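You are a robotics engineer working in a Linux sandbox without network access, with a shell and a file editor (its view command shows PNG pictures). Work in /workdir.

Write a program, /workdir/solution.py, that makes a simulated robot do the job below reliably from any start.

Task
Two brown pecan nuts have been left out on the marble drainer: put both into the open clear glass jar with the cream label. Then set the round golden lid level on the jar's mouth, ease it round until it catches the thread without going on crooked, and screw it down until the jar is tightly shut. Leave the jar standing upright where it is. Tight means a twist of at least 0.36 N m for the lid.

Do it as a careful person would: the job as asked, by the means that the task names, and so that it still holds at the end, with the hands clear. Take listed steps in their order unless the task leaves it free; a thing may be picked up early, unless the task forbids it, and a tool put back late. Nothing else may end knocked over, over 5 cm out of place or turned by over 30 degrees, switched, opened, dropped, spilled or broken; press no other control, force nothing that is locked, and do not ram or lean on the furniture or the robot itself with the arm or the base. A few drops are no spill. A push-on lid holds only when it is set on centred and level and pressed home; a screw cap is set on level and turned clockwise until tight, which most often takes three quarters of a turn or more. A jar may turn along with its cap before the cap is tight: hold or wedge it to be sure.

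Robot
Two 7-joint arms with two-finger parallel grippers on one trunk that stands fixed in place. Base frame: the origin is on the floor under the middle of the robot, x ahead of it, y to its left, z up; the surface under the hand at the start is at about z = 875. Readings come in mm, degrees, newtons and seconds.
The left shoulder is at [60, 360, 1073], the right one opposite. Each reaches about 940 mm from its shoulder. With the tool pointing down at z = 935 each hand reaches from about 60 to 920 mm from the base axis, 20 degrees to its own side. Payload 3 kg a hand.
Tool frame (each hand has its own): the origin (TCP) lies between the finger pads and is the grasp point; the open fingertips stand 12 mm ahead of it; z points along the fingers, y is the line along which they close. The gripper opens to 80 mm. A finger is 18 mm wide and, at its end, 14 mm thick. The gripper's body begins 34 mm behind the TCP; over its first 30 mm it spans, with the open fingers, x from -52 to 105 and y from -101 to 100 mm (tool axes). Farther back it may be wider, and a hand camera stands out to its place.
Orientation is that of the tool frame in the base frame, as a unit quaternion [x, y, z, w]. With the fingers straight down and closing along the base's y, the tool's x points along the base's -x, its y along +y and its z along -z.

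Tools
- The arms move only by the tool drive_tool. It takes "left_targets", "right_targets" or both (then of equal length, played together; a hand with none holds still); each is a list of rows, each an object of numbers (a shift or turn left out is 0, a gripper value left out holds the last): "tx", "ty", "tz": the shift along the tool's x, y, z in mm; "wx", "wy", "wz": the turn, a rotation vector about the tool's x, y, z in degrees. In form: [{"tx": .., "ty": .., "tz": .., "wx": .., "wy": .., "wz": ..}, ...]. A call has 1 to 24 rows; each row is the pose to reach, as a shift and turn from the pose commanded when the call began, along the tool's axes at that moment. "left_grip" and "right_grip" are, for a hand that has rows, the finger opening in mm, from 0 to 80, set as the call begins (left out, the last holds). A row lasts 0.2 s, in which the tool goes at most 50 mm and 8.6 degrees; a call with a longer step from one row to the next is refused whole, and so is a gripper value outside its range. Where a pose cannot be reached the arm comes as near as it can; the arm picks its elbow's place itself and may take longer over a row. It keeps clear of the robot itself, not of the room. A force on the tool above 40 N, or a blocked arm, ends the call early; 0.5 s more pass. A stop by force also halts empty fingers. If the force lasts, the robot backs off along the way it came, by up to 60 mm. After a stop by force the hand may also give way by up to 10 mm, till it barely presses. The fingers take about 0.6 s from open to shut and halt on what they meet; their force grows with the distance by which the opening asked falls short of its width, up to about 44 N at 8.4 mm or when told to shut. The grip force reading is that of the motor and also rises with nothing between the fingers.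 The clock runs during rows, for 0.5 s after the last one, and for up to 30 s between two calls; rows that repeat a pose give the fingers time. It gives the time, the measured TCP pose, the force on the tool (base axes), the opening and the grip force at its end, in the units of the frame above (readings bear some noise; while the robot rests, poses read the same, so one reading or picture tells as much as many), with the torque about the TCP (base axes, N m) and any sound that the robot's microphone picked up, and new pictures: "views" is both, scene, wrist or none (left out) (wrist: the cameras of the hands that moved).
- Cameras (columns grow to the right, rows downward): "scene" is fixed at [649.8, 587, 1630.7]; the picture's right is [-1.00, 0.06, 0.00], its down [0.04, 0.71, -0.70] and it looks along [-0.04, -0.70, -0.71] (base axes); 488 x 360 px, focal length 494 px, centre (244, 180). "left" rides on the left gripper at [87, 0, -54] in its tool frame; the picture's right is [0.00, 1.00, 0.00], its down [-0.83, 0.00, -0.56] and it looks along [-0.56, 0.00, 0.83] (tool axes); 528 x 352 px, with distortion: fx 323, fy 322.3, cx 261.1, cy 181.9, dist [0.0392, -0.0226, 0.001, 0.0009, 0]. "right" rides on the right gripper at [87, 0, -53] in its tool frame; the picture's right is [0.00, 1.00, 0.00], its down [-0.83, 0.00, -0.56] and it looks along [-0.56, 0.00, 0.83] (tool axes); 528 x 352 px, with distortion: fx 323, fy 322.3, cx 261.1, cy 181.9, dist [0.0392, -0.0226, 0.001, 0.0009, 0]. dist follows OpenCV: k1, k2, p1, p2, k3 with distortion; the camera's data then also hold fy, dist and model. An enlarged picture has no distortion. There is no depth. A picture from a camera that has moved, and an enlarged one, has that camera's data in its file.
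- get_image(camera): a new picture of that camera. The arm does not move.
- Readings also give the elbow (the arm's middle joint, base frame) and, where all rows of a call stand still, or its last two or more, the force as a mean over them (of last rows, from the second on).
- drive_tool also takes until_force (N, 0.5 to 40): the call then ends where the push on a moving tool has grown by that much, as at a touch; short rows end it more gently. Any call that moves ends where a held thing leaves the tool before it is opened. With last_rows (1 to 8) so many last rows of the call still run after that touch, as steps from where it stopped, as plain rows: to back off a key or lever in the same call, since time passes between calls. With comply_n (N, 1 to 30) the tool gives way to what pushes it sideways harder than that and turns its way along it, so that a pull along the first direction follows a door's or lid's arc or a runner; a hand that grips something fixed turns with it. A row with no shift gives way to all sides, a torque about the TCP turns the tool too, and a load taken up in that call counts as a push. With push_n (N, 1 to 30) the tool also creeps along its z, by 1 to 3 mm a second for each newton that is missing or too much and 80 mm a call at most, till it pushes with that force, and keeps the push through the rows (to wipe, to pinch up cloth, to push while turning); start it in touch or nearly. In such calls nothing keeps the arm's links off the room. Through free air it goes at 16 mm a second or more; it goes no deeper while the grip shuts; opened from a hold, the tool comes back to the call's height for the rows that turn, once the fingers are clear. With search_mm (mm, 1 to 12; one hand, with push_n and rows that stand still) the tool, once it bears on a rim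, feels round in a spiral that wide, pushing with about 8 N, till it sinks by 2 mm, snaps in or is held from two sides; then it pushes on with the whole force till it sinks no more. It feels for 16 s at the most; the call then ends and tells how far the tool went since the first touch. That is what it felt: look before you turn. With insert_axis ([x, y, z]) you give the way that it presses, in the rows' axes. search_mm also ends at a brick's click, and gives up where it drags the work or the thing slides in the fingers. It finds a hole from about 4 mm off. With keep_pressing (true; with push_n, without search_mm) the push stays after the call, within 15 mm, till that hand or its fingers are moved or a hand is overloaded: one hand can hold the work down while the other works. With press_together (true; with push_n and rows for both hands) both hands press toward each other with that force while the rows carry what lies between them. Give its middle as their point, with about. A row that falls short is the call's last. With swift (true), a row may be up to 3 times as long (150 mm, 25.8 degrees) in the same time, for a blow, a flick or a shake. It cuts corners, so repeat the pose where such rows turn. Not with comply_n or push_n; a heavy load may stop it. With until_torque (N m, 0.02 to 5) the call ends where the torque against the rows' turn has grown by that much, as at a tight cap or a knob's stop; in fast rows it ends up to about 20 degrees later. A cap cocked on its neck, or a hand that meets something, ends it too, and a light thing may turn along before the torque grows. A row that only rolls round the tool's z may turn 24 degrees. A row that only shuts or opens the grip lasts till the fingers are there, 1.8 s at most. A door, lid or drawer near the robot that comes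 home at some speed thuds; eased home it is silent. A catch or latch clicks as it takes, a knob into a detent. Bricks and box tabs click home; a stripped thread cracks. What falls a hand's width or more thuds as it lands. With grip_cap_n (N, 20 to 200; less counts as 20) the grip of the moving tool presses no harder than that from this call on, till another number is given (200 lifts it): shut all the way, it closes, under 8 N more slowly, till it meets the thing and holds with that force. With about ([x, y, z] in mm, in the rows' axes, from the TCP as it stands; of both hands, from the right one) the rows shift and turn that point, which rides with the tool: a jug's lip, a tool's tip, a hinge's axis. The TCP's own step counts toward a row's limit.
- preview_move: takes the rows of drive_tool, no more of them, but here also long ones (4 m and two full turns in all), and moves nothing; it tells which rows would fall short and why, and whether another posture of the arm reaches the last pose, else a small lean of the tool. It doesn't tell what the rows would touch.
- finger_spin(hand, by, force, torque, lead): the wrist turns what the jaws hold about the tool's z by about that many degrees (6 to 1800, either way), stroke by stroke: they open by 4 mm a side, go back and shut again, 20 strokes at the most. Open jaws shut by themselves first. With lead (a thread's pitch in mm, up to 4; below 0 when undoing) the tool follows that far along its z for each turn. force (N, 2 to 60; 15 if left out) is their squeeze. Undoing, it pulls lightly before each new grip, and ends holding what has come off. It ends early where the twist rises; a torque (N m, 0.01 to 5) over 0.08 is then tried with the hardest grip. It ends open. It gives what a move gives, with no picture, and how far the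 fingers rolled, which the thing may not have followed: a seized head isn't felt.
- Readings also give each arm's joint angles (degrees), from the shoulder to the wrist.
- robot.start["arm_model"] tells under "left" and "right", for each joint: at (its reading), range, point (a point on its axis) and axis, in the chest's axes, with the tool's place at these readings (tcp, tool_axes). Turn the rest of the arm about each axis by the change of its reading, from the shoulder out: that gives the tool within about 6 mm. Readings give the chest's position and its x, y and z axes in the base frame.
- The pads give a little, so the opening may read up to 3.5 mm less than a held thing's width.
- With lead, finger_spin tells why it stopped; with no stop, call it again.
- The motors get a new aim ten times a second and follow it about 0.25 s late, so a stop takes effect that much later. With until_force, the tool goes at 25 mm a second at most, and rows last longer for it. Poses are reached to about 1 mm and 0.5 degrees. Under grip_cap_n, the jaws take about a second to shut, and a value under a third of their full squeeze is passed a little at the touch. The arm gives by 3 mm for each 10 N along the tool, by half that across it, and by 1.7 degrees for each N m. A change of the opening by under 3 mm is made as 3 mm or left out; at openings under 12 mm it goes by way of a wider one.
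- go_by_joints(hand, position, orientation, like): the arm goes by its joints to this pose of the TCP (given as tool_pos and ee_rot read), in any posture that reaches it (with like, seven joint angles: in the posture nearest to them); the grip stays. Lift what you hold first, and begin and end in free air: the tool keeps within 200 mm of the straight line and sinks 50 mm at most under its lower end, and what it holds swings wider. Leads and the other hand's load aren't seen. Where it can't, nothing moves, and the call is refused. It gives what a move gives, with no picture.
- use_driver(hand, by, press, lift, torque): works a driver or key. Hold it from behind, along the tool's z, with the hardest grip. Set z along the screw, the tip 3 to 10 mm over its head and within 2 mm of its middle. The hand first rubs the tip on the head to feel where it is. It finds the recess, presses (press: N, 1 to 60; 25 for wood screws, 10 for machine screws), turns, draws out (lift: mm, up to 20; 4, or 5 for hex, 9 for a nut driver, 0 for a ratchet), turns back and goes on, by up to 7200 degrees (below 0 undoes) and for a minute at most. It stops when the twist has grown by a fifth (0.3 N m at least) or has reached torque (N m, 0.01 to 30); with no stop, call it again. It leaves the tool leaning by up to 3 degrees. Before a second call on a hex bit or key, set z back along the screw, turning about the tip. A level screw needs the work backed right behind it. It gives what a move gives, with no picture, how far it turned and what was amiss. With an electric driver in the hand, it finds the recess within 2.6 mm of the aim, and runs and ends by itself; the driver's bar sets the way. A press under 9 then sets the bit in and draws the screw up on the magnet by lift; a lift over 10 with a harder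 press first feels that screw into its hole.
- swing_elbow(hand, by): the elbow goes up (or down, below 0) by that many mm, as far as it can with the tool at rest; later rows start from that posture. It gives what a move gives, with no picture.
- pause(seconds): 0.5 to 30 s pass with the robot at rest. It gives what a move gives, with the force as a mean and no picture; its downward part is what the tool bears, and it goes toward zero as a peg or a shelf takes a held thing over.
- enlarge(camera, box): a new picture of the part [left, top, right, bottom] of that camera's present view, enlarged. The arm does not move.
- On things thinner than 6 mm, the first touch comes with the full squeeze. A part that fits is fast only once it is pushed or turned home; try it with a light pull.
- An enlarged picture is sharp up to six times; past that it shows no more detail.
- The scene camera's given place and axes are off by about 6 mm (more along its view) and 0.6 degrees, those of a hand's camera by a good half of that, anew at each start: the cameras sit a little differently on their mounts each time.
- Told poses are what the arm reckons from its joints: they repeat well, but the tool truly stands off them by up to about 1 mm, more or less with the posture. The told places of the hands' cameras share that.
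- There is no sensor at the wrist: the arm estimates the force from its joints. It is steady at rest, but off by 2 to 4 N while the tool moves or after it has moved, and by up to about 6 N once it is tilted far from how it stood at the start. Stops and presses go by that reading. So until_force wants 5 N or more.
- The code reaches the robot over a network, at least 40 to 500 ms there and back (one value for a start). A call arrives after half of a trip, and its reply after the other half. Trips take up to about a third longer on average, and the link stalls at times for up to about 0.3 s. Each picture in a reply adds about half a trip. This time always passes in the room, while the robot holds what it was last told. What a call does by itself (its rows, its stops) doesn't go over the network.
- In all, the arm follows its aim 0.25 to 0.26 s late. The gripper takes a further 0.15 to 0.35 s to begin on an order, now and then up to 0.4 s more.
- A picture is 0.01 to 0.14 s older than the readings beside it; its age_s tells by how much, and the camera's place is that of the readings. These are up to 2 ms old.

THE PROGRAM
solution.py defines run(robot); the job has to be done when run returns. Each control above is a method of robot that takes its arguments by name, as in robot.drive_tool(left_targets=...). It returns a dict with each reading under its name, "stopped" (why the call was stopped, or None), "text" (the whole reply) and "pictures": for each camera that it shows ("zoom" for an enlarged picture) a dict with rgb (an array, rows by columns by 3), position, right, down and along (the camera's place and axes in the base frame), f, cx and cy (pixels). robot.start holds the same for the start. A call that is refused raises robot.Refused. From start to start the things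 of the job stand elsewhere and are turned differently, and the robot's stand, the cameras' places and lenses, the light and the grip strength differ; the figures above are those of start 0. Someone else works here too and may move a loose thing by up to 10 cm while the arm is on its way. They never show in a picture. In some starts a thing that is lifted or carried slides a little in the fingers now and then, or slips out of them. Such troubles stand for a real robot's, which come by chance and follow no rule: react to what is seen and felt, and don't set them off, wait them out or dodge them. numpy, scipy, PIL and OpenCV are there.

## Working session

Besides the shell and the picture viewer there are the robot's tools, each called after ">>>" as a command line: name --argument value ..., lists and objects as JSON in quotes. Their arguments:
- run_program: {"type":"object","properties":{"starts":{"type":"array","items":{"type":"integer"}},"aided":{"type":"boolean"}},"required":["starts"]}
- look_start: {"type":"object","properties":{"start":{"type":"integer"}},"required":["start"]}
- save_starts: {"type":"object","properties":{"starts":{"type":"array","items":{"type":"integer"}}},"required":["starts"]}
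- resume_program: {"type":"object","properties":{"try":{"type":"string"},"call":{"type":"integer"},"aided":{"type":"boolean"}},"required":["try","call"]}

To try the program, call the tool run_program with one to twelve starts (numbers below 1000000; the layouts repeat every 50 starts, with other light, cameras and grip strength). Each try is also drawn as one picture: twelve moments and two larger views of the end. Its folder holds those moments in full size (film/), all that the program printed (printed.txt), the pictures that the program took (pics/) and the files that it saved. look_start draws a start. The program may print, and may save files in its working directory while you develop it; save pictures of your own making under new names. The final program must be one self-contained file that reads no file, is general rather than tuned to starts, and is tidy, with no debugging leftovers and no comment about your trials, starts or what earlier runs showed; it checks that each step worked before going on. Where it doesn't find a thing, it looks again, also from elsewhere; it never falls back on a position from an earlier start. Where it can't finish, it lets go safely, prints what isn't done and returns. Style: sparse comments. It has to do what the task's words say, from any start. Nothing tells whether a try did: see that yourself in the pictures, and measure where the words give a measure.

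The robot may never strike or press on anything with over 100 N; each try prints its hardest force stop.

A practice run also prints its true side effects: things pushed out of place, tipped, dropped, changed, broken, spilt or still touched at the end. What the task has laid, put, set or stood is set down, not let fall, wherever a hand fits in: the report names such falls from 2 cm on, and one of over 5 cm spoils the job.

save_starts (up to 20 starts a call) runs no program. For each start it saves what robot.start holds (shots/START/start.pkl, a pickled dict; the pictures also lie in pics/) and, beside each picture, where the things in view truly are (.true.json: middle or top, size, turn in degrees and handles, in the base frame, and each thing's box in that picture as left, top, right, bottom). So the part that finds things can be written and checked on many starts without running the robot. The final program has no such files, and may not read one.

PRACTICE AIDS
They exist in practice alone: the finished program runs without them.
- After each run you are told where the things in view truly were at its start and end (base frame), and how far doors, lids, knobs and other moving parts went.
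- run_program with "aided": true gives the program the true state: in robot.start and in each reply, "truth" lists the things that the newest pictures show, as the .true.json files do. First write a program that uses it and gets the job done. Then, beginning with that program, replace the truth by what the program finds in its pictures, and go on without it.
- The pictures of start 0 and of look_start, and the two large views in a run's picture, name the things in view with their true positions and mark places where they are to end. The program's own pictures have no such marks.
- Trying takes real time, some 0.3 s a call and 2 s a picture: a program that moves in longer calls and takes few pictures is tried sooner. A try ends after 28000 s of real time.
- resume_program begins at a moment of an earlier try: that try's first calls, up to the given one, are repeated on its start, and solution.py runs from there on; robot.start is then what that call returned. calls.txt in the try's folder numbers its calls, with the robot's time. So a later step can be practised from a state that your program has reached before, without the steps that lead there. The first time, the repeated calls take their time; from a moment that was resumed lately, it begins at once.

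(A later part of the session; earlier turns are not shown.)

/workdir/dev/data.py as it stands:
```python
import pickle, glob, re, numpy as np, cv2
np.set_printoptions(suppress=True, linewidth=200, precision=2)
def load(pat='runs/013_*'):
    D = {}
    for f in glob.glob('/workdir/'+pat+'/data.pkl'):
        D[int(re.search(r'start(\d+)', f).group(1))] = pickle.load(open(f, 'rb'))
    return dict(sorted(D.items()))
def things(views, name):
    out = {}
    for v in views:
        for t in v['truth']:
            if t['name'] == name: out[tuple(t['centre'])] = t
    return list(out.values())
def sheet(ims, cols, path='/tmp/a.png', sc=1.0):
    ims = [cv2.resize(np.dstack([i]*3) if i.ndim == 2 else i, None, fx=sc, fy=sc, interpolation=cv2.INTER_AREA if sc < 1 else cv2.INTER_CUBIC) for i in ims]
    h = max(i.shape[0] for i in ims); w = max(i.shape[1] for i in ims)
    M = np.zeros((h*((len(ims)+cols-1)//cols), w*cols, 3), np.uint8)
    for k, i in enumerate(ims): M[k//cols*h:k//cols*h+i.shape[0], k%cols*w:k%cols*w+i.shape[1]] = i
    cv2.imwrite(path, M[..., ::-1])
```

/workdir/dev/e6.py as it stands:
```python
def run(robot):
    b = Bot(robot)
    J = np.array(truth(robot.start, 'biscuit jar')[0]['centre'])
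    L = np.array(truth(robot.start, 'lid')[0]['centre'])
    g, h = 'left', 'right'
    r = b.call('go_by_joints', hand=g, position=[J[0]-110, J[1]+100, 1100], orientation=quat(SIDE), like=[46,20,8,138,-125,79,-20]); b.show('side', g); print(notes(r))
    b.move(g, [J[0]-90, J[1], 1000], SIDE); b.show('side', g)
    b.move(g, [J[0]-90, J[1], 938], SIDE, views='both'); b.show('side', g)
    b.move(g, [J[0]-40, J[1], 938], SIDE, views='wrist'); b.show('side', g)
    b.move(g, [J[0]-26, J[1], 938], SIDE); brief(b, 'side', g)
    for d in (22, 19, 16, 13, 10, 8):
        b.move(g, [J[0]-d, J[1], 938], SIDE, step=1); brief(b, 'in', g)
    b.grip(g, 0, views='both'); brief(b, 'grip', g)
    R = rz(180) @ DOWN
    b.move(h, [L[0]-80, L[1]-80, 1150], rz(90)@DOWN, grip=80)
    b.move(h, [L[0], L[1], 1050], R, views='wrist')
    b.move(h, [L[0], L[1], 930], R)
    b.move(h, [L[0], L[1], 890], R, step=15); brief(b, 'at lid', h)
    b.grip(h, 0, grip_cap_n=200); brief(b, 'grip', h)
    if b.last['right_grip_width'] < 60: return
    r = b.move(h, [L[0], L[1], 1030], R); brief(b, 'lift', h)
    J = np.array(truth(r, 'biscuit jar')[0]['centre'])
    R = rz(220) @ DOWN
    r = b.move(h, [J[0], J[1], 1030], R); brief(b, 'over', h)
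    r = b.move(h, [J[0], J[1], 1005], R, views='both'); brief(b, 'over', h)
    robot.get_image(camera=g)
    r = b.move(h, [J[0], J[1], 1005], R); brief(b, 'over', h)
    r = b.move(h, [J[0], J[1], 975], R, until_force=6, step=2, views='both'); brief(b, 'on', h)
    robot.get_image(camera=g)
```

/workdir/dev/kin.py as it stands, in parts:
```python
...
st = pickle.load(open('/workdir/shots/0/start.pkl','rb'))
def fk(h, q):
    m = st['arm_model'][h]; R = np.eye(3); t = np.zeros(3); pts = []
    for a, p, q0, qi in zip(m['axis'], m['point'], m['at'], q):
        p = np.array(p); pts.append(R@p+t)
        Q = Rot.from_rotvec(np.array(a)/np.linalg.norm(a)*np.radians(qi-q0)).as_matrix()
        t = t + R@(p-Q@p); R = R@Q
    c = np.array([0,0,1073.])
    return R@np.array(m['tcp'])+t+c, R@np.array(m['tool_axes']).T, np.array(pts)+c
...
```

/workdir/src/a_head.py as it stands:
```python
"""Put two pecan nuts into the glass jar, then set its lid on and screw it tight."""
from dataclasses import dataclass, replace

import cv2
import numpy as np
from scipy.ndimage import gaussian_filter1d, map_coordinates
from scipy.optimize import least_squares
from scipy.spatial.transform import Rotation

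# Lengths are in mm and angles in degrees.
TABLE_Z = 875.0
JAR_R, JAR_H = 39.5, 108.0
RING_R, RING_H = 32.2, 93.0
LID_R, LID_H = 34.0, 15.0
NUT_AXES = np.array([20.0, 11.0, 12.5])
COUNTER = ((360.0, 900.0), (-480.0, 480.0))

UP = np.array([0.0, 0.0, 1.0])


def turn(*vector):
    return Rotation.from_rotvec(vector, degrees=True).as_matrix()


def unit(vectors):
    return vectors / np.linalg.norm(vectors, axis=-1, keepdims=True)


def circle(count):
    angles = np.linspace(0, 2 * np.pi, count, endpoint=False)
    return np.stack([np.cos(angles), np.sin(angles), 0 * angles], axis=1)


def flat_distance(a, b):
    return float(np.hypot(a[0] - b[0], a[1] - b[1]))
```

View /tmp/a.png

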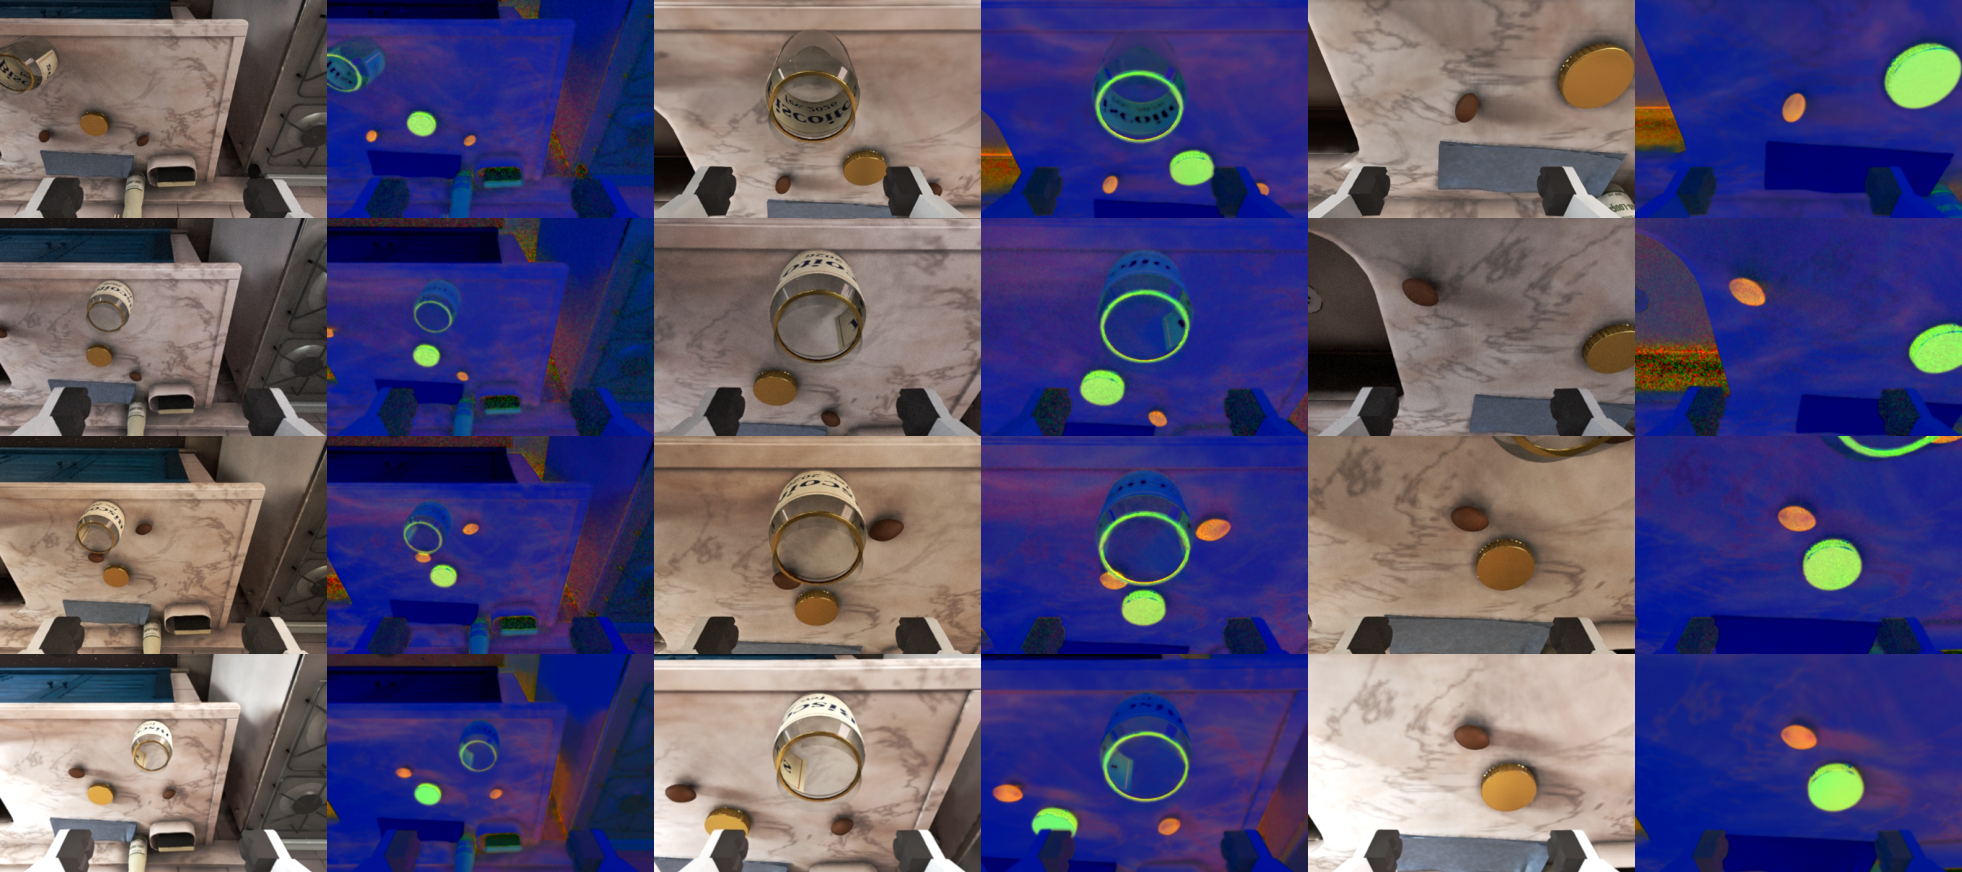

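```bash
cd /workdir && cat > src/b_see.py <<'E'


# ---------------------------------------------------------------- pictures

def plane(area, z, step):
    x, y = np.meshgrid(np.arange(*area[0], step), np.arange(*area[1], step), indexing="ij")
    return np.stack([x, y, np.full(x.shape, z)], axis=-1).astype(float)


def sample(image, pixels):
    return map_coordinates(image, [pixels[..., 1], pixels[..., 0]], order=1, mode="nearest")


class View:
    """A hand camera's picture, with colour maps measured against the marble."""

    def __init__(self, picture, mount):
        self.told_position = np.array(picture["position"], float)
        self.told_axes = np.array([picture[k] for k in ("right", "down", "along")], float).T
        self.focal = np.array([picture["f"], picture.get("fy", picture["f"])], float)
        self.middle = np.array([picture["cx"], picture["cy"]], float)
        self.dist = np.array(picture.get("dist", np.zeros(5)), float)
        self.size = np.array(picture["rgb"].shape[1::-1])
        self.correct(mount)
        log = np.log(cv2.GaussianBlur(picture["rgb"].astype(np.float32), (0, 0), 0.8) + 6)
        maps = [log[..., 0] - log[..., 1], log[..., 1] - log[..., 2], log.mean(axis=2)]
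        marble = self.project(plane(((480, 760), (-200, 200)), TABLE_Z, 4))
        marble = marble[self.shows(marble)]
        self.red, self.gold, self.light = (
            m - np.median(sample(m, marble) if len(marble) > 200 else m) for m in maps)

    def correct(self, mount):
        self.position = self.told_position + self.told_axes @ mount[:3]
        self.axes = self.told_axes @ turn(*mount[3:])

    def project(self, points):
        local = (points - self.position) @ self.axes
        depth = np.maximum(local[..., 2], 1e-3)
        x, y = (np.clip(local[..., i] / depth, -1.3, 1.3) for i in (0, 1))
        k1, k2, p1, p2, k3 = self.dist
        r2 = x * x + y * y
        gain = 1 + r2 * (k1 + r2 * (k2 + r2 * k3))
        bent = [x * gain + 2 * p1 * x * y + p2 * (r2 + 2 * x * x),
                y * gain + 2 * p2 * x * y + p1 * (r2 + 2 * y * y)]
        return np.stack(bent, axis=-1) * self.focal + self.middle

    def scale(self, points):
        return self.focal[0] / np.maximum((points - self.position) @ self.axes[:, 2], 20)

    def shows(self, pixels):
        return np.all((pixels >= 0) & (pixels <= self.size - 1), axis=-1)

    def from_above(self, image, points):
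        pixels = self.project(points).astype(np.float32)
        return cv2.remap(image.astype(np.float32), pixels, None, cv2.INTER_LINEAR)

    def nut_colour(self):
        return (self.red > 0.13) & (self.red > 0.6 * self.gold) & (self.light < -0.25)

    def lid_colour(self):
        return (self.gold > 0.36) & (self.gold > 1.5 * self.red)


@dataclass
class Thing:
    """The jar's gold ring, the lid or a nut; seen is the share of its outline that was found."""
    kind: str
    centre: np.ndarray
    axes: np.ndarray
    seen: float = 0.0

    @property
    def yaw(self):
        return float(np.degrees(np.arctan2(self.axes[1, 0], self.axes[0, 0])))

    @property
    def tilt(self):
        return float(np.degrees(np.arccos(min(1.0, abs(self.axes[2, 2])))))

    def moved(self, change):
        return replace(self, centre=self.centre + change[:3], axes=turn(*change[3:6]) @ self.axes)

    def outline(self, eye):
        """Points of the thing, in its own frame, that make its outline for this eye."""
        eye = (eye - self.centre) @ self.axes
        around = circle(72)
        if self.kind == "ring":
            return RING_R * around
        if self.kind == "lid":
            side = np.where(around @ eye > LID_R, -1, 1) * np.sign(eye[2])
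            return LID_R * around + np.outer(side, UP) * LID_H / 2
        eye = eye / NUT_AXES
        across = unit(np.cross(eye, [0.3, 0.5, 0.1]))
        frame = np.array([across, unit(np.cross(eye, across)), unit(eye)])
        near = 1 / np.linalg.norm(eye)
        return (np.sqrt(1 - near ** 2) * around + near * UP) @ frame * NUT_AXES


class Trace:
    """The edge pixels found within reach of a thing's expected outline."""

    def __init__(self, view, thing, reach):
        local = thing.outline(view.position)
        points = thing.centre + local @ thing.axes.T
        pixels = view.project(points)
        steps = np.roll(pixels, -1, axis=0) - np.roll(pixels, 1, axis=0)
        normals = unit(steps[:, ::-1] * [1, -1] + 1e-9)
        normals *= np.sign(np.sum(normals * (pixels - view.project(thing.centre)), axis=1))[:, None]
        scale = view.scale(points)[:, None]
        pitch, pad = 0.25, 18
        offsets = np.arange(-reach / pitch - pad, reach / pitch + pad + 1) * pitch
        rays = pixels[:, None] + normals[:, None] * (offsets * scale)[..., None]
        profile = sample(view.red if thing.kind == "nut" else view.gold, rays)
        profile = gaussian_filter1d(profile, 3.0, axis=1)
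        if thing.kind == "ring":
            inner, outer = np.roll(profile, pad, axis=1), np.roll(profile, -pad, axis=1)
            strength = profile - np.maximum(inner, outer)
            response = np.where(strength > 0.05, profile - (inner + outer) / 2, 0)
        else:
            strength = np.roll(profile, 8, axis=1) - np.roll(profile, -8, axis=1)
            response = np.roll(profile, 4, axis=1) - np.roll(profile, -4, axis=1)
        response, strength, offsets = response[:, pad:-pad], strength[:, pad:-pad], offsets[pad:-pad]
        best = np.argmax(response, axis=1)
        rows = np.arange(len(best))
        weights = np.maximum(response - 0.6 * response[rows, best][:, None], 0)
        weights *= np.abs(offsets - offsets[best][:, None]) < 2.5
        shift = (weights @ offsets) / (weights.sum(axis=1) + 1e-9)
        good = strength[rows, best] > (0.2 if thing.kind == "lid" else 0.09)
        good &= view.shows(rays).all(axis=1) & (best > 0) & (best < len(offsets) - 1)
        good &= np.linalg.norm(steps, axis=1) < 9 * scale[:, 0]
        self.view, self.count = view, len(local)
        self.local, self.normals, self.scale = local[good], normals[good], scale[good, 0]
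        self.pixels = (pixels + normals * shift[:, None] * scale)[good]

    def misfit(self, thing):
        expected = self.view.project(thing.centre + self.local @ thing.axes.T)
        return np.sum((self.pixels - expected) * self.normals, axis=1) / self.scale


def fit(view, guess, freedom, reaches=(7, 4, 3)):
    """Fit a thing to its outline; freedom is its likely shift and turn about x, y and z."""
    freedom = np.r_[freedom, 0.1 if guess.kind == "ring" else 0.6]
    state = np.zeros(7)
    for reach in reaches:
        trace = Trace(view, guess.moved(state * freedom), reach)
        if len(trace.local) < 10:
            return replace(guess, seen=0.0)

        def misfit(x):
            return trace.misfit(guess.moved(x * freedom)) - x[6] * freedom[6]

        state = least_squares(lambda x: np.r_[soften(misfit(x) / 0.6), x], state, max_nfev=12).x
    seen = np.sum(np.abs(misfit(state)) < 0.6 + 0.7 / trace.scale) / trace.count
    return replace(guess.moved(state * freedom), seen=seen)


def soften(errors):
    return np.sign(errors) * np.sqrt(2 * np.log1p(errors ** 2 / 2))


def peaks(score, points, count, apart):
    score = score.copy()
    for _ in range(count):
        index = np.unravel_index(np.argmax(score), score.shape)
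        yield score[index], points[index]
        score[np.linalg.norm(points - points[index], axis=-1) < apart] = -np.inf


def around(centre, radius):
    return [(c - radius, c + radius) for c in centre[:2]]


def find_ring(view, area=COUNTER):
    step = 1.5
    points = plane(area, TABLE_Z + RING_H, step)
    gold = cv2.GaussianBlur(view.from_above(view.gold, points), (0, 0), 0.7)

    def at(offset):
        return np.roll(gold, -np.round(offset[:2] / step).astype(int), axis=(0, 1))

    score = sum(np.clip(at(RING_R * e) - np.maximum(at(25 * e), at(39.5 * e)), -0.05, 0.2)
                for e in circle(24)) / 24
    rings = [fit(view, Thing("ring", point, np.eye(3)), [8, 8, 2, 1, 1, 0])
             for value, point in peaks(score, points, 2, 20) if value > 0.04]
    return max((r for r in rings if r.seen > 0.55), key=lambda r: r.seen, default=None)


def find_lid(view, area=COUNTER, z=TABLE_Z + LID_H / 2):
    step = 2.0
    points = plane(area, z, step)
    colour = view.from_above(view.lid_colour(), points)
    radii = np.linalg.norm(plane(((-54, 55), (-54, 55)), 0, step), axis=-1)
    inside, outside = radii < 31, (radii > 44) & (radii < 54)
    score = cv2.filter2D(colour, -1, inside / inside.sum() - outside / outside.sum())
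    lids = [fit(view, Thing("lid", point, np.eye(3)), [8, 8, 1, 0.5, 0.5, 0], (10, 5, 3))
            for value, point in peaks(score, points, 2, 30) if value > 0.45]
    return max((l for l in lids if l.seen > 0.45), key=lambda l: l.seen, default=None)


def find_nuts(view, area=COUNTER):
    step = 1.5
    points = plane(area, TABLE_Z + NUT_AXES[2], step)
    colour = (view.from_above(view.nut_colour(), points) > 0.5).astype(np.uint8)
    count, labels = cv2.connectedComponents(cv2.morphologyEx(colour, cv2.MORPH_OPEN, np.ones((3, 3))))
    nuts = []
    for label in range(1, count):
        blob = points[labels == label]
        if not 250 < len(blob) * step ** 2 < 1900:
            continue
        length = np.linalg.eigh(np.cov(blob[:, :2].T))[1][:, 1]
        yaw = np.degrees(np.arctan2(length[1], length[0]))
        nut = max((fit(view, Thing("nut", blob.mean(axis=0), turn(0, 0, yaw + extra)),
                       [8, 8, 0.5, 0, 0, 40]) for extra in (0, 60, -60)), key=lambda n: n.seen)
        if nut.seen > 0.55:
            nuts.append(nut)
    return nuts


def calibrate(views, ring):
    """Find a camera's true mount, and the ring's pose, from views of the ring from several sides."""
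    freedom = np.array([3, 3, 3, 0.3, 0.3, 0.3, 10, 10, 1, 1.5, 1.5, 0])
    state = np.zeros(12)

    def apply(x):
        for view in views:
            view.correct(x[:6] * freedom[:6])
        return ring.moved(x[6:] * freedom[6:])

    def misfit(x):
        moved = apply(x)
        return np.concatenate([trace.misfit(moved) for trace in traces])

    traces = [Trace(view, find_ring(view, around(ring.centre, 70)) or ring, 3) for view in views]
    state = least_squares(lambda x: np.r_[misfit(x), x], state).x
    state = least_squares(lambda x: np.r_[soften(misfit(x) / 0.6), x], state).x
    seen = np.sum(np.abs(misfit(state)) < 0.9) / sum(trace.count for trace in traces)
    return state[:6] * freedom[:6], replace(apply(state), seen=seen)
E
cat > /tmp/v.py <<'E'
import sys,time; sys.path.insert(0,'dev')
from data import *
exec(open('src/a_head.py').read()+open('src/b_see.py').read())
D=load()
for s,V in D.items():
    J=things(V,'biscuit jar')[0]; L=things(V,'lid')[0]; N=things(V,'pecan nut')
    print('start',s,'jar',J['centre'],J['tilt'], 'hand', V[2]['hand'])
    t=time.time()
    vs=[View(v['pic'],np.zeros(6)) for v in V]
    out=[]
    for v in vs[:6]:
        r=find_ring(v)
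        out.append('None' if r is None else '%s %.2f'%((r.centre-J['centre']-[0,0,39]).round(1),r.seen))
    print('  ring', ' | '.join(out))
    m,r=calibrate(vs[3:6],find_ring(vs[3]))
    print('  cal',m, 'ring',r.centre-J['centre']-[0,0,39],'tilt %.2f'%r.tilt,r.axes[:2,2]*57.3,'seen %.2f'%r.seen)
    out=[]
    for k,v in enumerate(vs):
        if V[k]['hand']==V[2]['hand']: v.correct(m)
        r=find_lid(v)
        out.append('None' if r is None else '%s %.2f'%((r.centre-L['centre'])[:2].round(1),r.seen))
    print('  lid', ' | '.join(out))
    out=[]
    for k,v in enumerate(vs):
        o=[]
        for n in find_nuts(v):
            T=min(N,key=lambda t:flat_distance(t['centre'],n.centre))
            o.append('%s %.0f %.2f'%((n.centre-T['centre'])[:2].round(1),(n.yaw-T['yaw']+90)%180-90,n.seen))
        out.append(','.join(o))
    print('  nut', ' | '.join(out)); print('  time %.1f'%(time.time()-t))
E
python3 /tmp/v.py
```

```text
start 0 jar [565.0, 59.0, 929.0] 0 hand left
  ring [-1.7 -2.  -1.6] 0.92 | [ 1.2 -3.  -4.4] 0.82 | [-1.9 -0.8 -0.8] 1.00 | [-1.9 -0.8 -0.5] 1.00 | [-1.4  2.4 -0.1] 0.93 | [ 1.4  1.9 -1.2] 0.94
  cal [ 1.08  1.29  0.84 -0.07  0.1   0.04] ring [-0.05  0.53 -0.51] tilt 0.34 [-0.34 -0.05] seen 0.96
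  lid [-0.5 -0.2] 0.89 | [-0.8 -4.4] 0.92 | [-0.7  0.7] 0.94 | [-0.6  0.5] 0.93 | [-0.1  0.2] 0.94 | None | [0.3 0.8] 0.81 | [-0.6  0.8] 0.93 | None
  nut [-0.6  0.3] -6 1.00,[-1.9 -0.1] 2 0.99 | [-0.8 -4.7] -0 1.00,[-2.1 -6. ] -0 1.00 | [-0.4  0.9] -6 0.97,[-1.1  0.2] 3 0.99 | [-0.4  0.7] -6 0.79,[-1.  0.] 4 0.94 | [-1.   1.4] -1 0.69 | [1.6 0. ] 0 0.67 | [0.7 0.3] -0 0.78 | [-0.   0.9] -3 0.83,[-0.7  0.3] -1 0.85 | [-0.7  0.4] 2 0.82
  time 2.5
start 1 jar [480.0, -100.0, 930.0] 2 hand right
  ring [-2.1 -0.6 -2. ] 0.65 | [ 0.3 -3.6 -7.4] 1.00 | [ 0.3 -4.  -6.4] 1.00 | [ 1.2 -4.2 -6.2] 1.00 | [ 4.3 -0.4 -5.5] 1.00 | [ 0.8  3.2 -5.3] 1.00
  cal [ 3.6  -0.71 -0.41 -0.13  0.03 -0.04] ring [ 0.73 -0.47 -6.16] tilt 1.58 [ 1.54 -0.34] seen 1.00
  lid [-2.1  0.6] 0.92 | [-5.1 -1.6] 0.85 | [-5.6 -1.9] 0.93 | [-6.  -2.4] 0.92 | [-3.5 -5.1] 0.79 | None | [ 1.8 -0.2] 0.82 | [-1.9 -3.1] 0.74 | [-2.8  2.4] 0.83
  nut [-3.3  1. ] -6 1.00,[-2.   1.1] 1 1.00 | [-6.6  0.1] -6 1.00,[-6.5 -3.5] 1 1.00 | [-7.4  0.9] -7 1.00,[-7.  -4.3] 0 1.00 | [-8.   0.8] -7 1.00 | [-6.5 -8.4] 2 0.69 |  |  | [-3.1 -0.4] -4 0.83 | [-4.7 -0.8] 0 0.93
  time 2.0
start 2 jar [479.0, 115.0, 930.0] 2 hand left
  ring [ 3.2 -2.1 -1.9] 1.00 | [ 5.3 -5.6 -2.7] 0.58 | [ 2.9 -0.9 -1.1] 1.00 | [ 2.9 -0.3 -0.8] 1.00 | [ 1.2 -3.2 -0.4] 0.97 | [-2.  -1.5 -0.7] 1.00
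  cal [-0.66 -2.17 -1.22 -0.04  0.01  0.02] ring [ 0.52 -0.94 -0.82] tilt 1.77 [1.77 0.  ] seen 0.99
  lid [-0.7 -5. ] 0.93 | [ 4.2 -5.1] 0.89 | [-1.1 -3.5] 0.94 | [-1.1 -3.4] 0.65 | [-1.5 -3.3] 0.94 | None | [-1.  -0.8] 0.88 | [-0.5 -1.3] 0.92 | None
  nut [-1.2 -4.1] 0 1.00,[-1.4 -5.6] -9 1.00 | [ 1.4 -8. ] -1 1.00,[ 5.4 -4.7] -5 1.00 | [-1.3 -3.1] 0 1.00,[-1.2 -4.5] -12 0.93 | [-0.9 -2.7] 0 1.00,[-0.  -5.3] -11 0.89 | [-2.6 -2.7] 0 0.60 |  |  | [-0.5 -1.5] -6 0.94 | [-1.5 -0.9] -0 0.90
  time 2.3
start 3 jar [499.0, -34.0, 929.0] 0 hand right
  ring [-1.5 -4.1  1.6] 1.00 | [-0.5  3.5 -2.2] 1.00 | [-0.4  3.6 -2.3] 1.00 | [-0.1  3.1 -2.3] 0.97 | [-2.3  0.  -1.8] 1.00 | [ 1.  -2.  -2.1] 1.00
  cal [-2.21  0.12  0.14 -0.09 -0.13 -0.05] ring [ 0.33  0.59 -2.3 ] tilt 0.48 [ 0.15 -0.45] seen 0.98
  lid [ 0.7 -5.6] 0.94 | [-0.8 -0. ] 0.93 | [-1.3  0.7] 0.94 | [-1.3  0.4] 0.94 | None | None | [0.5 1.1] 0.82 | None | [-3.2  2.1] 0.50
  nut [-0.6 -1.7] 0 1.00 | [0.1 0.2] -4 1.00,[-1.4  0.8] -6 1.00 | [-0.3  0.5] -4 0.89,[-1.7  2.1] -8 0.97 | [-0.9  0.1] -14 0.61 | [0.7 0. ] -4 0.97 |  |  | [-0.2  0.5] -3 0.89 | [-1.   0.9] -0 0.85
  time 2.2
start 4 jar [530.0, 44.0, 930.0] 1 hand left
  ring [-1.1  3.9 -3.2] 1.00 | [ 0.9  3.2 -0.3] 0.79 | [ 0.1  2.9 -3.3] 1.00 | [ 0.6  2.5 -3.1] 1.00 | [ 3.9  1.  -2.6] 1.00 | [ 2.  -2.3 -2.8] 0.97
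  cal [-2.11  0.05  0.22 -0.19 -0.13 -0.07] ring [ 1.31  0.13 -2.99] tilt 1.35 [ 1.34 -0.17] seen 0.99
  lid [-2.4  1.5] 0.92 | [1.  3.4] 0.93 | [-1.9  0.7] 0.93 | [-1.7  0.6] 0.94 | [0.2 0.9] 0.75 | None | [1.5 0. ] 0.76 | [-1.2 -0.9] 0.68 | [-0.5  1. ] 0.94
  nut [-3.3  0.4] -3 1.00 | [0.2 1.3] -1 0.85,[1.  3.5] 2 1.00 | [-2.8 -0.5] 1 1.00 | [-2.2 -0.9] 1 0.97 |  |  |  | [-0.7  0.4] 1 0.89 | [-1.2 -0.8] 0 0.89
  time 1.9
start 6 jar [503.0, -86.0, 929.0] 0 hand right
  ring [-1.2 -4.6 -2.1] 0.89 | [ 2.1 -0.6  0.3] 1.00 | [ 1.8 -0.6  0.6] 1.00 | [ 1.6 -0.4  1. ] 1.00 | [2.1 1.  1.4] 1.00 | [0.8 2.  1.5] 1.00
  cal [ 0.95 -0.2   0.29  0.1   0.07  0.03] ring [0.99 0.78 0.99] tilt 0.06 [-0.03  0.05] seen 1.00
  lid [-2.3 -3.6] 0.93 | [2.3 1.7] 0.93 | [2.3 1.4] 0.93 | [3.  1.5] 0.93 | [2.3 2.4] 0.93 | None | [0.3 0.9] 0.86 | [1.7 1.5] 0.93 | [1.8 0.5] 0.92
  nut [-5.2 -2.7] -7 0.75,[-6.3 -4.3] -5 0.78 | [-0.5  0.9] -3 0.76,[1.7 0.4] 1 1.00,[  18.6 -239.4] 88 0.58 | [ 2.3 -0.2] 2 0.89,[2.2 0.6] 1 0.93 | [2.3 0.1] 1 0.85 | [4.1 2.9] -4 0.75 |  |  | [2. 0.] 4 0.85,[2.6 0.2] 3 0.69 | [2.4 0. ] 4 0.88
  time 2.7
start 8 jar [518.0, -107.0, 929.0] 0 hand right
  ring [-4.1 -1.  -3. ] 0.64 | [-1.5 -0.3 -1.4] 1.00 | [-2.1  0.1  0.7] 1.00 | [-2.   0.2  0.8] 1.00 | [ 0.4 -1.2  0.5] 1.00 | [1.9 0.9 0.8] 1.00
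  cal [ 0.33  1.45  1.08 -0.06  0.01  0.  ] ring [-0.01  0.54  0.84] tilt 0.40 [0.  0.4] seen 1.00
  lid [-4.1 -0.3] 0.88 | [0.8 0.1] 0.89 | [0.9 0.5] 0.92 | [1.6 0.6] 0.90 | [1.1 1.2] 0.94 | None | [-0.7  0.3] 0.82 | None | [-0.6 -0.5] 0.47
  nut [-3.3 -2.5] 0 1.00 | [-0.5 -2. ] 3 0.97,[ 1.5 -0.3] -0 1.00 | [ 0.2 -1.9] 2 0.89,[1.8 0.6] -0 1.00 | [ 0.8 -2.2] 2 0.99,[2.7 2.3] 1 0.78 |  |  |  | [0.7 0.5] 2 0.81 | [0.7 0.7] 1 0.99
  time 2.2
start 10 jar [531.0, 30.0, 929.0] 1 hand left
  ring [ 2.9 -1.4  0.3] 0.92 | [ 9.3  1.7 -2.7] 1.00 | [ 2.1 -0.5  1.1] 1.00 | [ 2.3 -0.4  1.5] 1.00 | [ 1.3 -1.6  2.4] 1.00 | [-0.2 -1.4  1.7] 0.93
  cal [-0.25 -0.92 -0.12  0.04 -0.08 -0.05] ring [ 0.97 -0.9   1.6 ] tilt 1.10 [ 1.05 -0.32] seen 0.98
  lid [ 1.9 -2.4] 0.92 | [ 7.2 -0.1] 0.92 | [ 1.5 -1.4] 0.94 | [ 2.5 -1. ] 0.92 | [ 1.4 -1.6] 0.53 | None | [-0.4 -0.5] 0.92 | [ 1.1 -0.7] 0.94 | [ 2.9 -2. ] 0.94
  nut [ 1.2 -1.5] -2 1.00,[ 1.6 -2.6] 3 1.00 | [6.8 0. ] 1 1.00 | [ 0.9 -0.7] -0 0.96,[ 1.1 -1.8] -0 0.99 | [ 1.5 -0.1] -2 1.00,[ 2.3 -1.5] 2 0.85 | [ 1.3 -2.7] -1 0.96 | [ 0.2 -0.5] 2 0.92 | [-1.4  0.1] 4 1.00,[-1.  -1.7] -1 0.99 | [ 0.9 -1.2] 1 0.93 | [ 1.6 -1.2] -1 0.90,[ 2.8 -3.3] 1 0.82,[ 2.7 -3.3] 2 0.86
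  time 2.9
start 11 jar [511.0, 55.0, 929.0] 0 hand left
  ring [ 1.9 -1.3  0.8] 1.00 | [-3.9  4.  -0.9] 1.00 | [ 2.1 -1.2  0.8] 1.00 | [ 2.1 -1.   0.7] 1.00 | [ 0.9 -1.4  0.9] 1.00 | [-0.3 -0.4 -0.2] 0.99
  cal [ 0.08 -0.87 -0.71 -0.04  0.08  0.06] ring [ 1.16 -0.64  0.7 ] tilt 0.13 [ 0.08 -0.11] seen 0.99
  lid [ 2.7 -1. ] 0.94 | [-4.9  3.4] 0.86 | [ 2.4 -0.6] 0.89 | [ 2.5 -0.8] 0.89 | [ 2.  -0.6] 0.90 | None | [ 0.6 -0.2] 0.86 | [1.3 0.6] 0.89 | None
  nut [0.2 1.4] 2 1.00,[2.2 0.4] 6 1.00 | [-6.1  3.4] 2 1.00 | [0.6 2.1] 1 0.94,[ 2.7 -0. ] 6 0.96 | [1.3 2. ] 3 0.92 | [ 2.7 -0.4] 3 0.92 |  |  | [2.3 0.4] 3 0.93 | [ 1.6 -0.1] 2 0.94
  time 2.2
start 15 jar [486.0, -198.0, 929.0] 0 hand right
  ring None | [ 3.  -3.3 -2.7] 1.00 | [ 2.8 -3.  -2.5] 1.00 | [ 2.1 -2.8 -3.5] 1.00 | [ 2.5  2.5 -3.8] 1.00 | [-3.3  2.7 -4.2] 1.00
  cal [ 2.78 -1.84 -2.13  0.07 -0.   -0.05] ring [-0.39 -0.08 -3.61] tilt 0.28 [-0.28 -0.  ] seen 1.00
  lid [2.9 1.1] 0.94 | [ 0.4 -1.6] 0.94 | [-0.  -1.8] 0.92 | [-1.  -1.9] 0.58 | [-0.8 -2.8] 0.83 | None | [0.3 0. ] 0.82 | [-0.2 -2.3] 0.51 | [-2.6  2. ] 0.67
  nut [1.8 0.5] 1 1.00 | [-1.7 -1.3] 1 1.00,[ 0.6 -3.1] -1 0.99 | [-2.2 -1.1] 2 1.00,[ 0.7 -3.5] 0 0.97 | [-3.6 -0.8] 2 1.00 | [-5.  -1.2] -4 0.56 |  | [ 0.7 -4.5] 1 0.69 | [-2. -0.] 0 1.00 | [-2.3 -0.3] -0 0.83
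  time 2.6
start 17 jar [531.0, 126.0, 929.0] 0 hand left
  ring [ 6.   4.1 -3.9] 1.00 | [-3.  -2.1 -1.2] 0.61 | [ 6.   2.2 -4.5] 1.00 | [ 5.7  1.8 -5. ] 1.00 | [ 2.4 -6.8 -5.3] 0.90 | [-6.1 -3.5 -5.2] 1.00
  cal [-2.14 -4.48 -4.03  0.13 -0.18 -0.09] ring [-0.18 -0.86 -5.08] tilt 0.23 [-0.07 -0.21] seen 0.97
  lid [-3.1  3.9] 0.85 | [-4.  -3.1] 0.90 | [-3.5  2.9] 0.90 | [-4.8  3.6] 0.61 | [-2.4  4.5] 0.81 | None | [ 0.6 -0.4] 0.94 | [-4.3 -0.8] 0.93 | None
  nut [-3.2  4.8] 5 0.97,[-3.6  1.3] -3 1.00 | [-4.8 -3.6] 3 1.00,[-3.5 -3.8] -3 1.00 | [-2.6  3.2] 3 1.00,[-3.7 -0.2] -2 0.96 | [-3.5  3.8] 2 0.90,[-4.9 -0.6] -1 1.00 | [-1.3  5.5] 2 1.00 |  | [ 3.  -0.5] 0 0.94 | [-2.8 -0.9] 2 0.92 | [-2.1 -1.1] -2 0.92
  time 2.3
start 19 jar [478.0, -42.0, 930.0] 2 hand right
  ring [ 1.9 -1.4  1.7] 0.94 | [ 1.3  0.9 -1.9] 0.92 | [ 0.8 -0.  -0.4] 1.00 | [0.9 0.2 0.8] 1.00 | [0.8 0.3 0.9] 0.99 | [ 0.9 -0.1  0.7] 0.99
  cal [-0.22 -0.04  0.13 -0.01  0.04  0.06] ring [0.93 0.12 0.84] tilt 2.11 [ 1.99 -0.7 ] seen 0.99
  lid [ 3.8 -0.9] 0.94 | [-0.4  0.7] 0.88 | [-0.3  0.2] 0.92 | [1.1 0.3] 0.94 | [1.  0.3] 0.53 | None | [-0.2  0.8] 0.79 | [1.6 1.6] 0.76 | [-0.5 -0.6] 0.62
  nut [0.  0.9] -0 0.90 | [-1.1  2. ] -3 0.83,[-1.2  0.4] -2 1.00 | [-0.9  1.9] -3 0.82,[-1.2  0.2] -5 0.97 | [0.  2.7] -2 0.83,[-0.6 -0.1] -4 1.00 | [-0.1  1.7] -1 0.94 | [-0.1  1.5] -4 0.62,[-0.6 -0.6] -3 0.76 | [-0.6  2.2] -13 0.88,[-1.5  0.7] -2 0.93 | [-0.1  1. ] -4 0.94 | [-1.2  0.9] 0 0.86
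  time 2.7
```

```bash
cd /workdir && python3 - <<'E'
s=open('src/b_see.py').read()
s=s.replace("""    freedom = np.array([3, 3, 3, 0.3, 0.3, 0.3, 10, 10, 1, 1.5, 1.5, 0])
    state = np.zeros(12)
""","""    freedom = np.array([3, 3, 3, 0.3, 0.3, 0.3, 10, 10, 0.3, 1.5, 1.5, 0])
    ring = Thing("ring", np.r_[ring.centre[:2], TABLE_Z + RING_H], np.eye(3))
    state = np.zeros(12)
""")
open('src/b_see.py','w').write(s)
E
cat > /tmp/v.py <<'E'
import sys,time; sys.path.insert(0,'dev')
from data import *
exec(open('src/a_head.py').read()+open('src/b_see.py').read())
D=load()
EL={};EN={}
for s,V in D.items():
    J=things(V,'biscuit jar')[0]; L=things(V,'lid')[0]; N=things(V,'pecan nut')
    vs=[View(v['pic'],np.zeros(6)) for v in V]
    m,r=calibrate(vs[3:6],find_ring(vs[3]))
    print(s,V[2]['hand'],'cal',m, 'ring',r.centre-J['centre']-[0,0,39],'tilt',J['tilt'],r.axes[:2,2]*57.3,'seen %.2f'%r.seen)
    for k,v in enumerate(vs):
        if V[k]['hand']!=V[2]['hand']: continue
        v.correct(m)
        r=find_lid(v)
        if r: EL.setdefault(k,[]).append(np.r_[r.centre-L['centre'],r.seen])
        for n in find_nuts(v):
            T=min(N,key=lambda t:flat_distance(t['centre'],n.centre))
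            if flat_distance(T['centre'],n.centre)<20: EN.setdefault(k,[]).append(np.r_[n.centre-T['centre'],(n.yaw-T['yaw']+90)%180-90,n.seen])
for nm,E in (('lid',EL),('nut',EN)):
    for k in sorted(E):
        e=np.array(E[k]); print(nm,k,len(e),'mean',e.mean(0),'sd',e.std(0),'max',np.abs(e).max(0))
E
python3 /tmp/v.py
```

```text
0 left cal [ 1.08  1.56  0.43 -0.07  0.1   0.04] ring [-0.05  0.53 -0.  ] tilt 0 [-0.33 -0.06] seen 0.96
1 right cal [ 3.61  2.   -4.55 -0.19  0.03 -0.05] ring [ 0.73 -0.47 -1.05] tilt 2 [ 1.51 -0.32] seen 1.00
2 left cal [-0.67 -2.28 -1.07 -0.04  0.02  0.02] ring [ 0.52 -0.94 -1.  ] tilt 2 [ 1.73 -0.  ] seen 0.99
3 right cal [-2.21  1.33 -1.71 -0.12 -0.13 -0.05] ring [ 0.33  0.6  -0.02] tilt 0 [ 0.14 -0.43] seen 0.98
4 left cal [-2.11  1.08 -1.4  -0.22 -0.13 -0.07] ring [ 1.31  0.13 -1.01] tilt 1 [ 1.3  -0.16] seen 0.99
6 right cal [ 0.95 -0.72  1.09  0.11  0.07  0.03] ring [1.   0.77 0.01] tilt 0 [-0.02  0.05] seen 1.00
8 right cal [ 0.33  1.01  1.75 -0.05  0.01  0.  ] ring [-0.01  0.54  0.01] tilt 0 [0.   0.38] seen 1.00
10 left cal [-0.26 -1.77  1.16  0.06 -0.08 -0.05] ring [ 0.96 -0.9   0.02] tilt 1 [ 1.04 -0.31] seen 0.98
11 left cal [ 0.08 -1.24 -0.15 -0.03  0.08  0.06] ring [ 1.16 -0.64  0.  ] tilt 0 [ 0.07 -0.11] seen 0.99
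15 right cal [ 2.79  0.04 -5.03  0.03 -0.   -0.06] ring [-0.4  -0.08 -0.04] tilt 0 [-0.28  0.  ] seen 1.00
17 left cal [-2.15 -1.84 -8.11  0.06 -0.18 -0.09] ring [-0.2  -0.86 -0.06] tilt 0 [-0.07 -0.19] seen 0.97
19 right cal [-0.2  -1.    1.61  0.02  0.03  0.05] ring [ 0.93  0.12 -0.98] tilt 2 [ 1.95 -0.68] seen 0.99
lid 0 6 mean [ 0.5  -0.94  0.21  0.93] sd [1.13 2.1  0.04 0.02] max [2.12 4.88 0.27 0.94]
lid 1 6 mean [0.55 0.12 0.33 0.91] sd [1.7  0.69 0.04 0.03] max [3.38 1.35 0.37 0.94]
lid 2 12 mean [ 0.3  -0.23  0.25  0.93] sd [1.35 1.16 0.07 0.02] max [3.12 3.43 0.37 0.94]
lid 3 12 mean [ 0.72 -0.25  0.12  0.85] sd [1.2  1.06 0.16 0.14] max [3.08 3.26 0.39 0.94]
lid 4 11 mean [ 0.68 -0.42  0.11  0.81] sd [1.04 1.18 0.14 0.15] max [1.83 3.17 0.39 0.94]
lid 6 12 mean [-0.03  0.16  0.05  0.85] sd [0.65 0.6  0.1  0.05] max [1.04 1.09 0.19 0.94]
lid 7 10 mean [0.31 0.14 0.2  0.82] sd [0.74 0.75 0.1  0.14] max [1.65 1.38 0.35 0.94]
lid 8 8 mean [-0.41 -0.08  0.13  0.74] sd [1.21 0.63 0.13 0.19] max [2.66 1.41 0.38 0.94]
nut 0 11 mean [-0.13 -0.67  0.38 -0.63  1.  ] sd [1.06 2.25 0.02 4.45 0.  ] max [1.63 5.48 0.41 9.31 1.  ]
nut 1 12 mean [-0.2  -0.18  0.39 -1.72  0.96] sd [1.81 1.13 0.03 2.8  0.09] max [3.85 2.15 0.47 6.19 1.  ]
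nut 2 23 mean [ 0.06 -0.33  0.35 -1.15  0.96] sd [1.38 1.4  0.02 4.04 0.05] max [ 4.06  4.35  0.39 11.87  1.  ]
nut 3 18 mean [ 0.27 -0.6   0.33 -1.46  0.91] sd [0.95 1.6  0.06 4.6  0.1 ] max [ 1.67  5.08  0.47 12.26  1.  ]
nut 4 10 mean [ 0.12 -0.25  0.37 -0.18  0.81] sd [1.66 1.69 0.06 2.45 0.16] max [3.07 3.13 0.45 4.48 1.  ]
nut 5 4 mean [ 0.63 -0.16  0.33 -1.43  0.74] sd [0.61 0.57 0.1  2.54 0.11] max [1.51 1.05 0.43 4.95 0.89]
nut 6 7 mean [ 0.26 -0.34  0.31 -1.47  0.89] sd [0.54 1.34 0.04 4.78 0.1 ] max [ 1.34  1.99  0.38 12.53  1.  ]
nut 7 14 mean [ 0.29 -0.05  0.27 -0.37  0.88] sd [0.74 0.75 0.06 2.88 0.08] max [1.68 1.47 0.44 5.8  1.  ]
nut 8 14 mean [ 0.11 -0.48  0.27  0.62  0.89] sd [1.06 1.   0.02 1.61 0.05] max [2.09 2.28 0.3  3.78 0.97]
```

```bash
cd /workdir && cat > /tmp/v.py <<'E'
import sys,time; sys.path.insert(0,'dev')
from data import *
exec(open('src/a_head.py').read()+open('src/b_see.py').read())
D=load()
ims=[]
for s in (0,3):
  V=D[s]; L=np.array(things(V,'lid')[0]['centre'])
  for k in (0,1):
    v=View(V[k]['pic'],np.zeros(6))
    P=plane(((L[0]-280,L[0]+280),(L[1]-450,L[1]+450)),875,1)
    im=v.from_above(V[k]['pic']['rgb'],P).astype(np.uint8).copy()
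    for x in range(-250,280,50):
        cv2.line(im,(0,x+280),(900,x+280),(0,255,0),1) if x%100==0 else None; cv2.putText(im,str(x),(0,x+280),0,0.4,(255,255,0))
    for y in range(-400,450,100):
        cv2.line(im,(y+450,0),(y+450,560),(0,255,0),1); cv2.putText(im,str(y),(y+450,12),0,0.4,(255,255,0))
    ims.append(im)
sheet(ims,2,'/tmp/a.png',1)
import kin
for h in ('left',):
    m=kin.st['arm_model'][h]; print(np.array(m['point']), m['tcp'], m['range'])
    P=np.array(m['point']); print(np.linalg.norm(np.diff(P,axis=0),axis=1))
import pickle,json,glob
for s in range(20):
    T={}
    for f in glob.glob(f'shots/{s}/pics/*.true.json'):
        d=json.load(open(f)); d=d if isinstance(d,list) else d.get('things',d)
        for t in d: T.setdefault(t['name'],set()).add(tuple(t['centre'][:2]))
    print(s,{k[:3]:sorted(v) for k,v in T.items() if k in('lid','biscuit jar','pecan nut')})
E
python3 /tmp/v.py
```

```text
[[ 60.  360.    0. ]
 [ 60.  360.    0. ]
 [-74.2 366.4 286. ]
 [ -0.1 356.9 321. ]
 [388.6 311.3 353.3]
 [388.6 311.3 353.3]
 [476.1 301.7 246.3]] [476.1, 301.7, 146.3] [[-164.0, 164.0], [-99.0, 99.0], [-164.0, 164.0], [6.0, 174.0], [-164.0, 164.0], [-33.0, 179.0], [-209.0, 119.0]]
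[  0.   315.99  82.5  392.7    0.   138.55]
0 {'pec': [(615.0, -36.0), (752.0, 144.0)], 'bis': [(565.0, 59.0)]}
1 {'pec': [(685.0, -153.0), (701.0, 97.0)], 'bis': [(480.0, -100.0)], 'lid': [(650.0, -20.0)]}
2 {'pec': [(629.0, 162.0), (691.0, -112.0)], 'bis': [(479.0, 115.0)]}
3 {'pec': [(522.0, 152.0), (644.0, -267.0)], 'bis': [(499.0, -34.0)], 'lid': [(650.0, -70.0)]}
4 {'pec': [(621.0, -247.0), (773.0, 71.0)], 'bis': [(530.0, 44.0)], 'lid': [(700.0, -20.0)]}
5 {'pec': [(585.0, -258.0), (685.0, 156.0)], 'bis': [(545.0, -76.0)], 'lid': [(650.0, -70.0)]}
6 {'pec': [(703.0, -124.0), (722.0, 63.0)], 'bis': [(503.0, -86.0)]}
7 {'pec': [(587.0, 122.0), (606.0, -190.0)], 'bis': [(462.0, 26.0)], 'lid': [(600.0, 30.0)]}
8 {'pec': [(656.0, -256.0), (720.0, 139.0)], 'bis': [(518.0, -107.0)], 'lid': [(650.0, -20.0)]}
9 {'pec': [(613.0, -184.0), (750.0, 128.0)], 'bis': [(584.0, -82.0)], 'lid': [(700.0, -20.0)]}
10 {'pec': [(556.0, 109.0), (635.0, -11.0)], 'bis': [(531.0, 30.0)], 'lid': [(700.0, 30.0)]}
11 {'pec': [(671.0, 255.0), (729.0, -139.0)], 'bis': [(511.0, 55.0)], 'lid': [(650.0, -20.0)]}
12 {'pec': [(620.0, 56.0), (734.0, -150.0)], 'bis': [(530.0, -94.0)]}
13 {'pec': [(606.0, 170.0), (642.0, -155.0)], 'bis': [(476.0, 18.0)], 'lid': [(600.0, -70.0)]}
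14 {'pec': [(640.0, 269.0), (697.0, -77.0)], 'bis': [(566.0, 128.0)], 'lid': [(650.0, 30.0)]}
15 {'pec': [(636.0, -242.0), (658.0, 67.0)], 'bis': [(486.0, -198.0)], 'lid': [(650.0, -70.0)]}
16 {'pec': [(607.0, -213.0), (694.0, 198.0)], 'bis': [(542.0, 50.0)], 'lid': [(700.0, -20.0)]}
17 {'pec': [(626.0, -65.0), (695.0, 163.0)], 'bis': [(531.0, 126.0)]}
18 {'pec': [(626.0, 164.0), (628.0, -122.0)], 'bis': [(521.0, 84.0)], 'lid': [(650.0, -20.0)]}
19 {'pec': [(498.0, 103.0), (513.0, -136.0)], 'bis': [(478.0, -42.0)], 'lid': [(650.0, -20.0)]}
```

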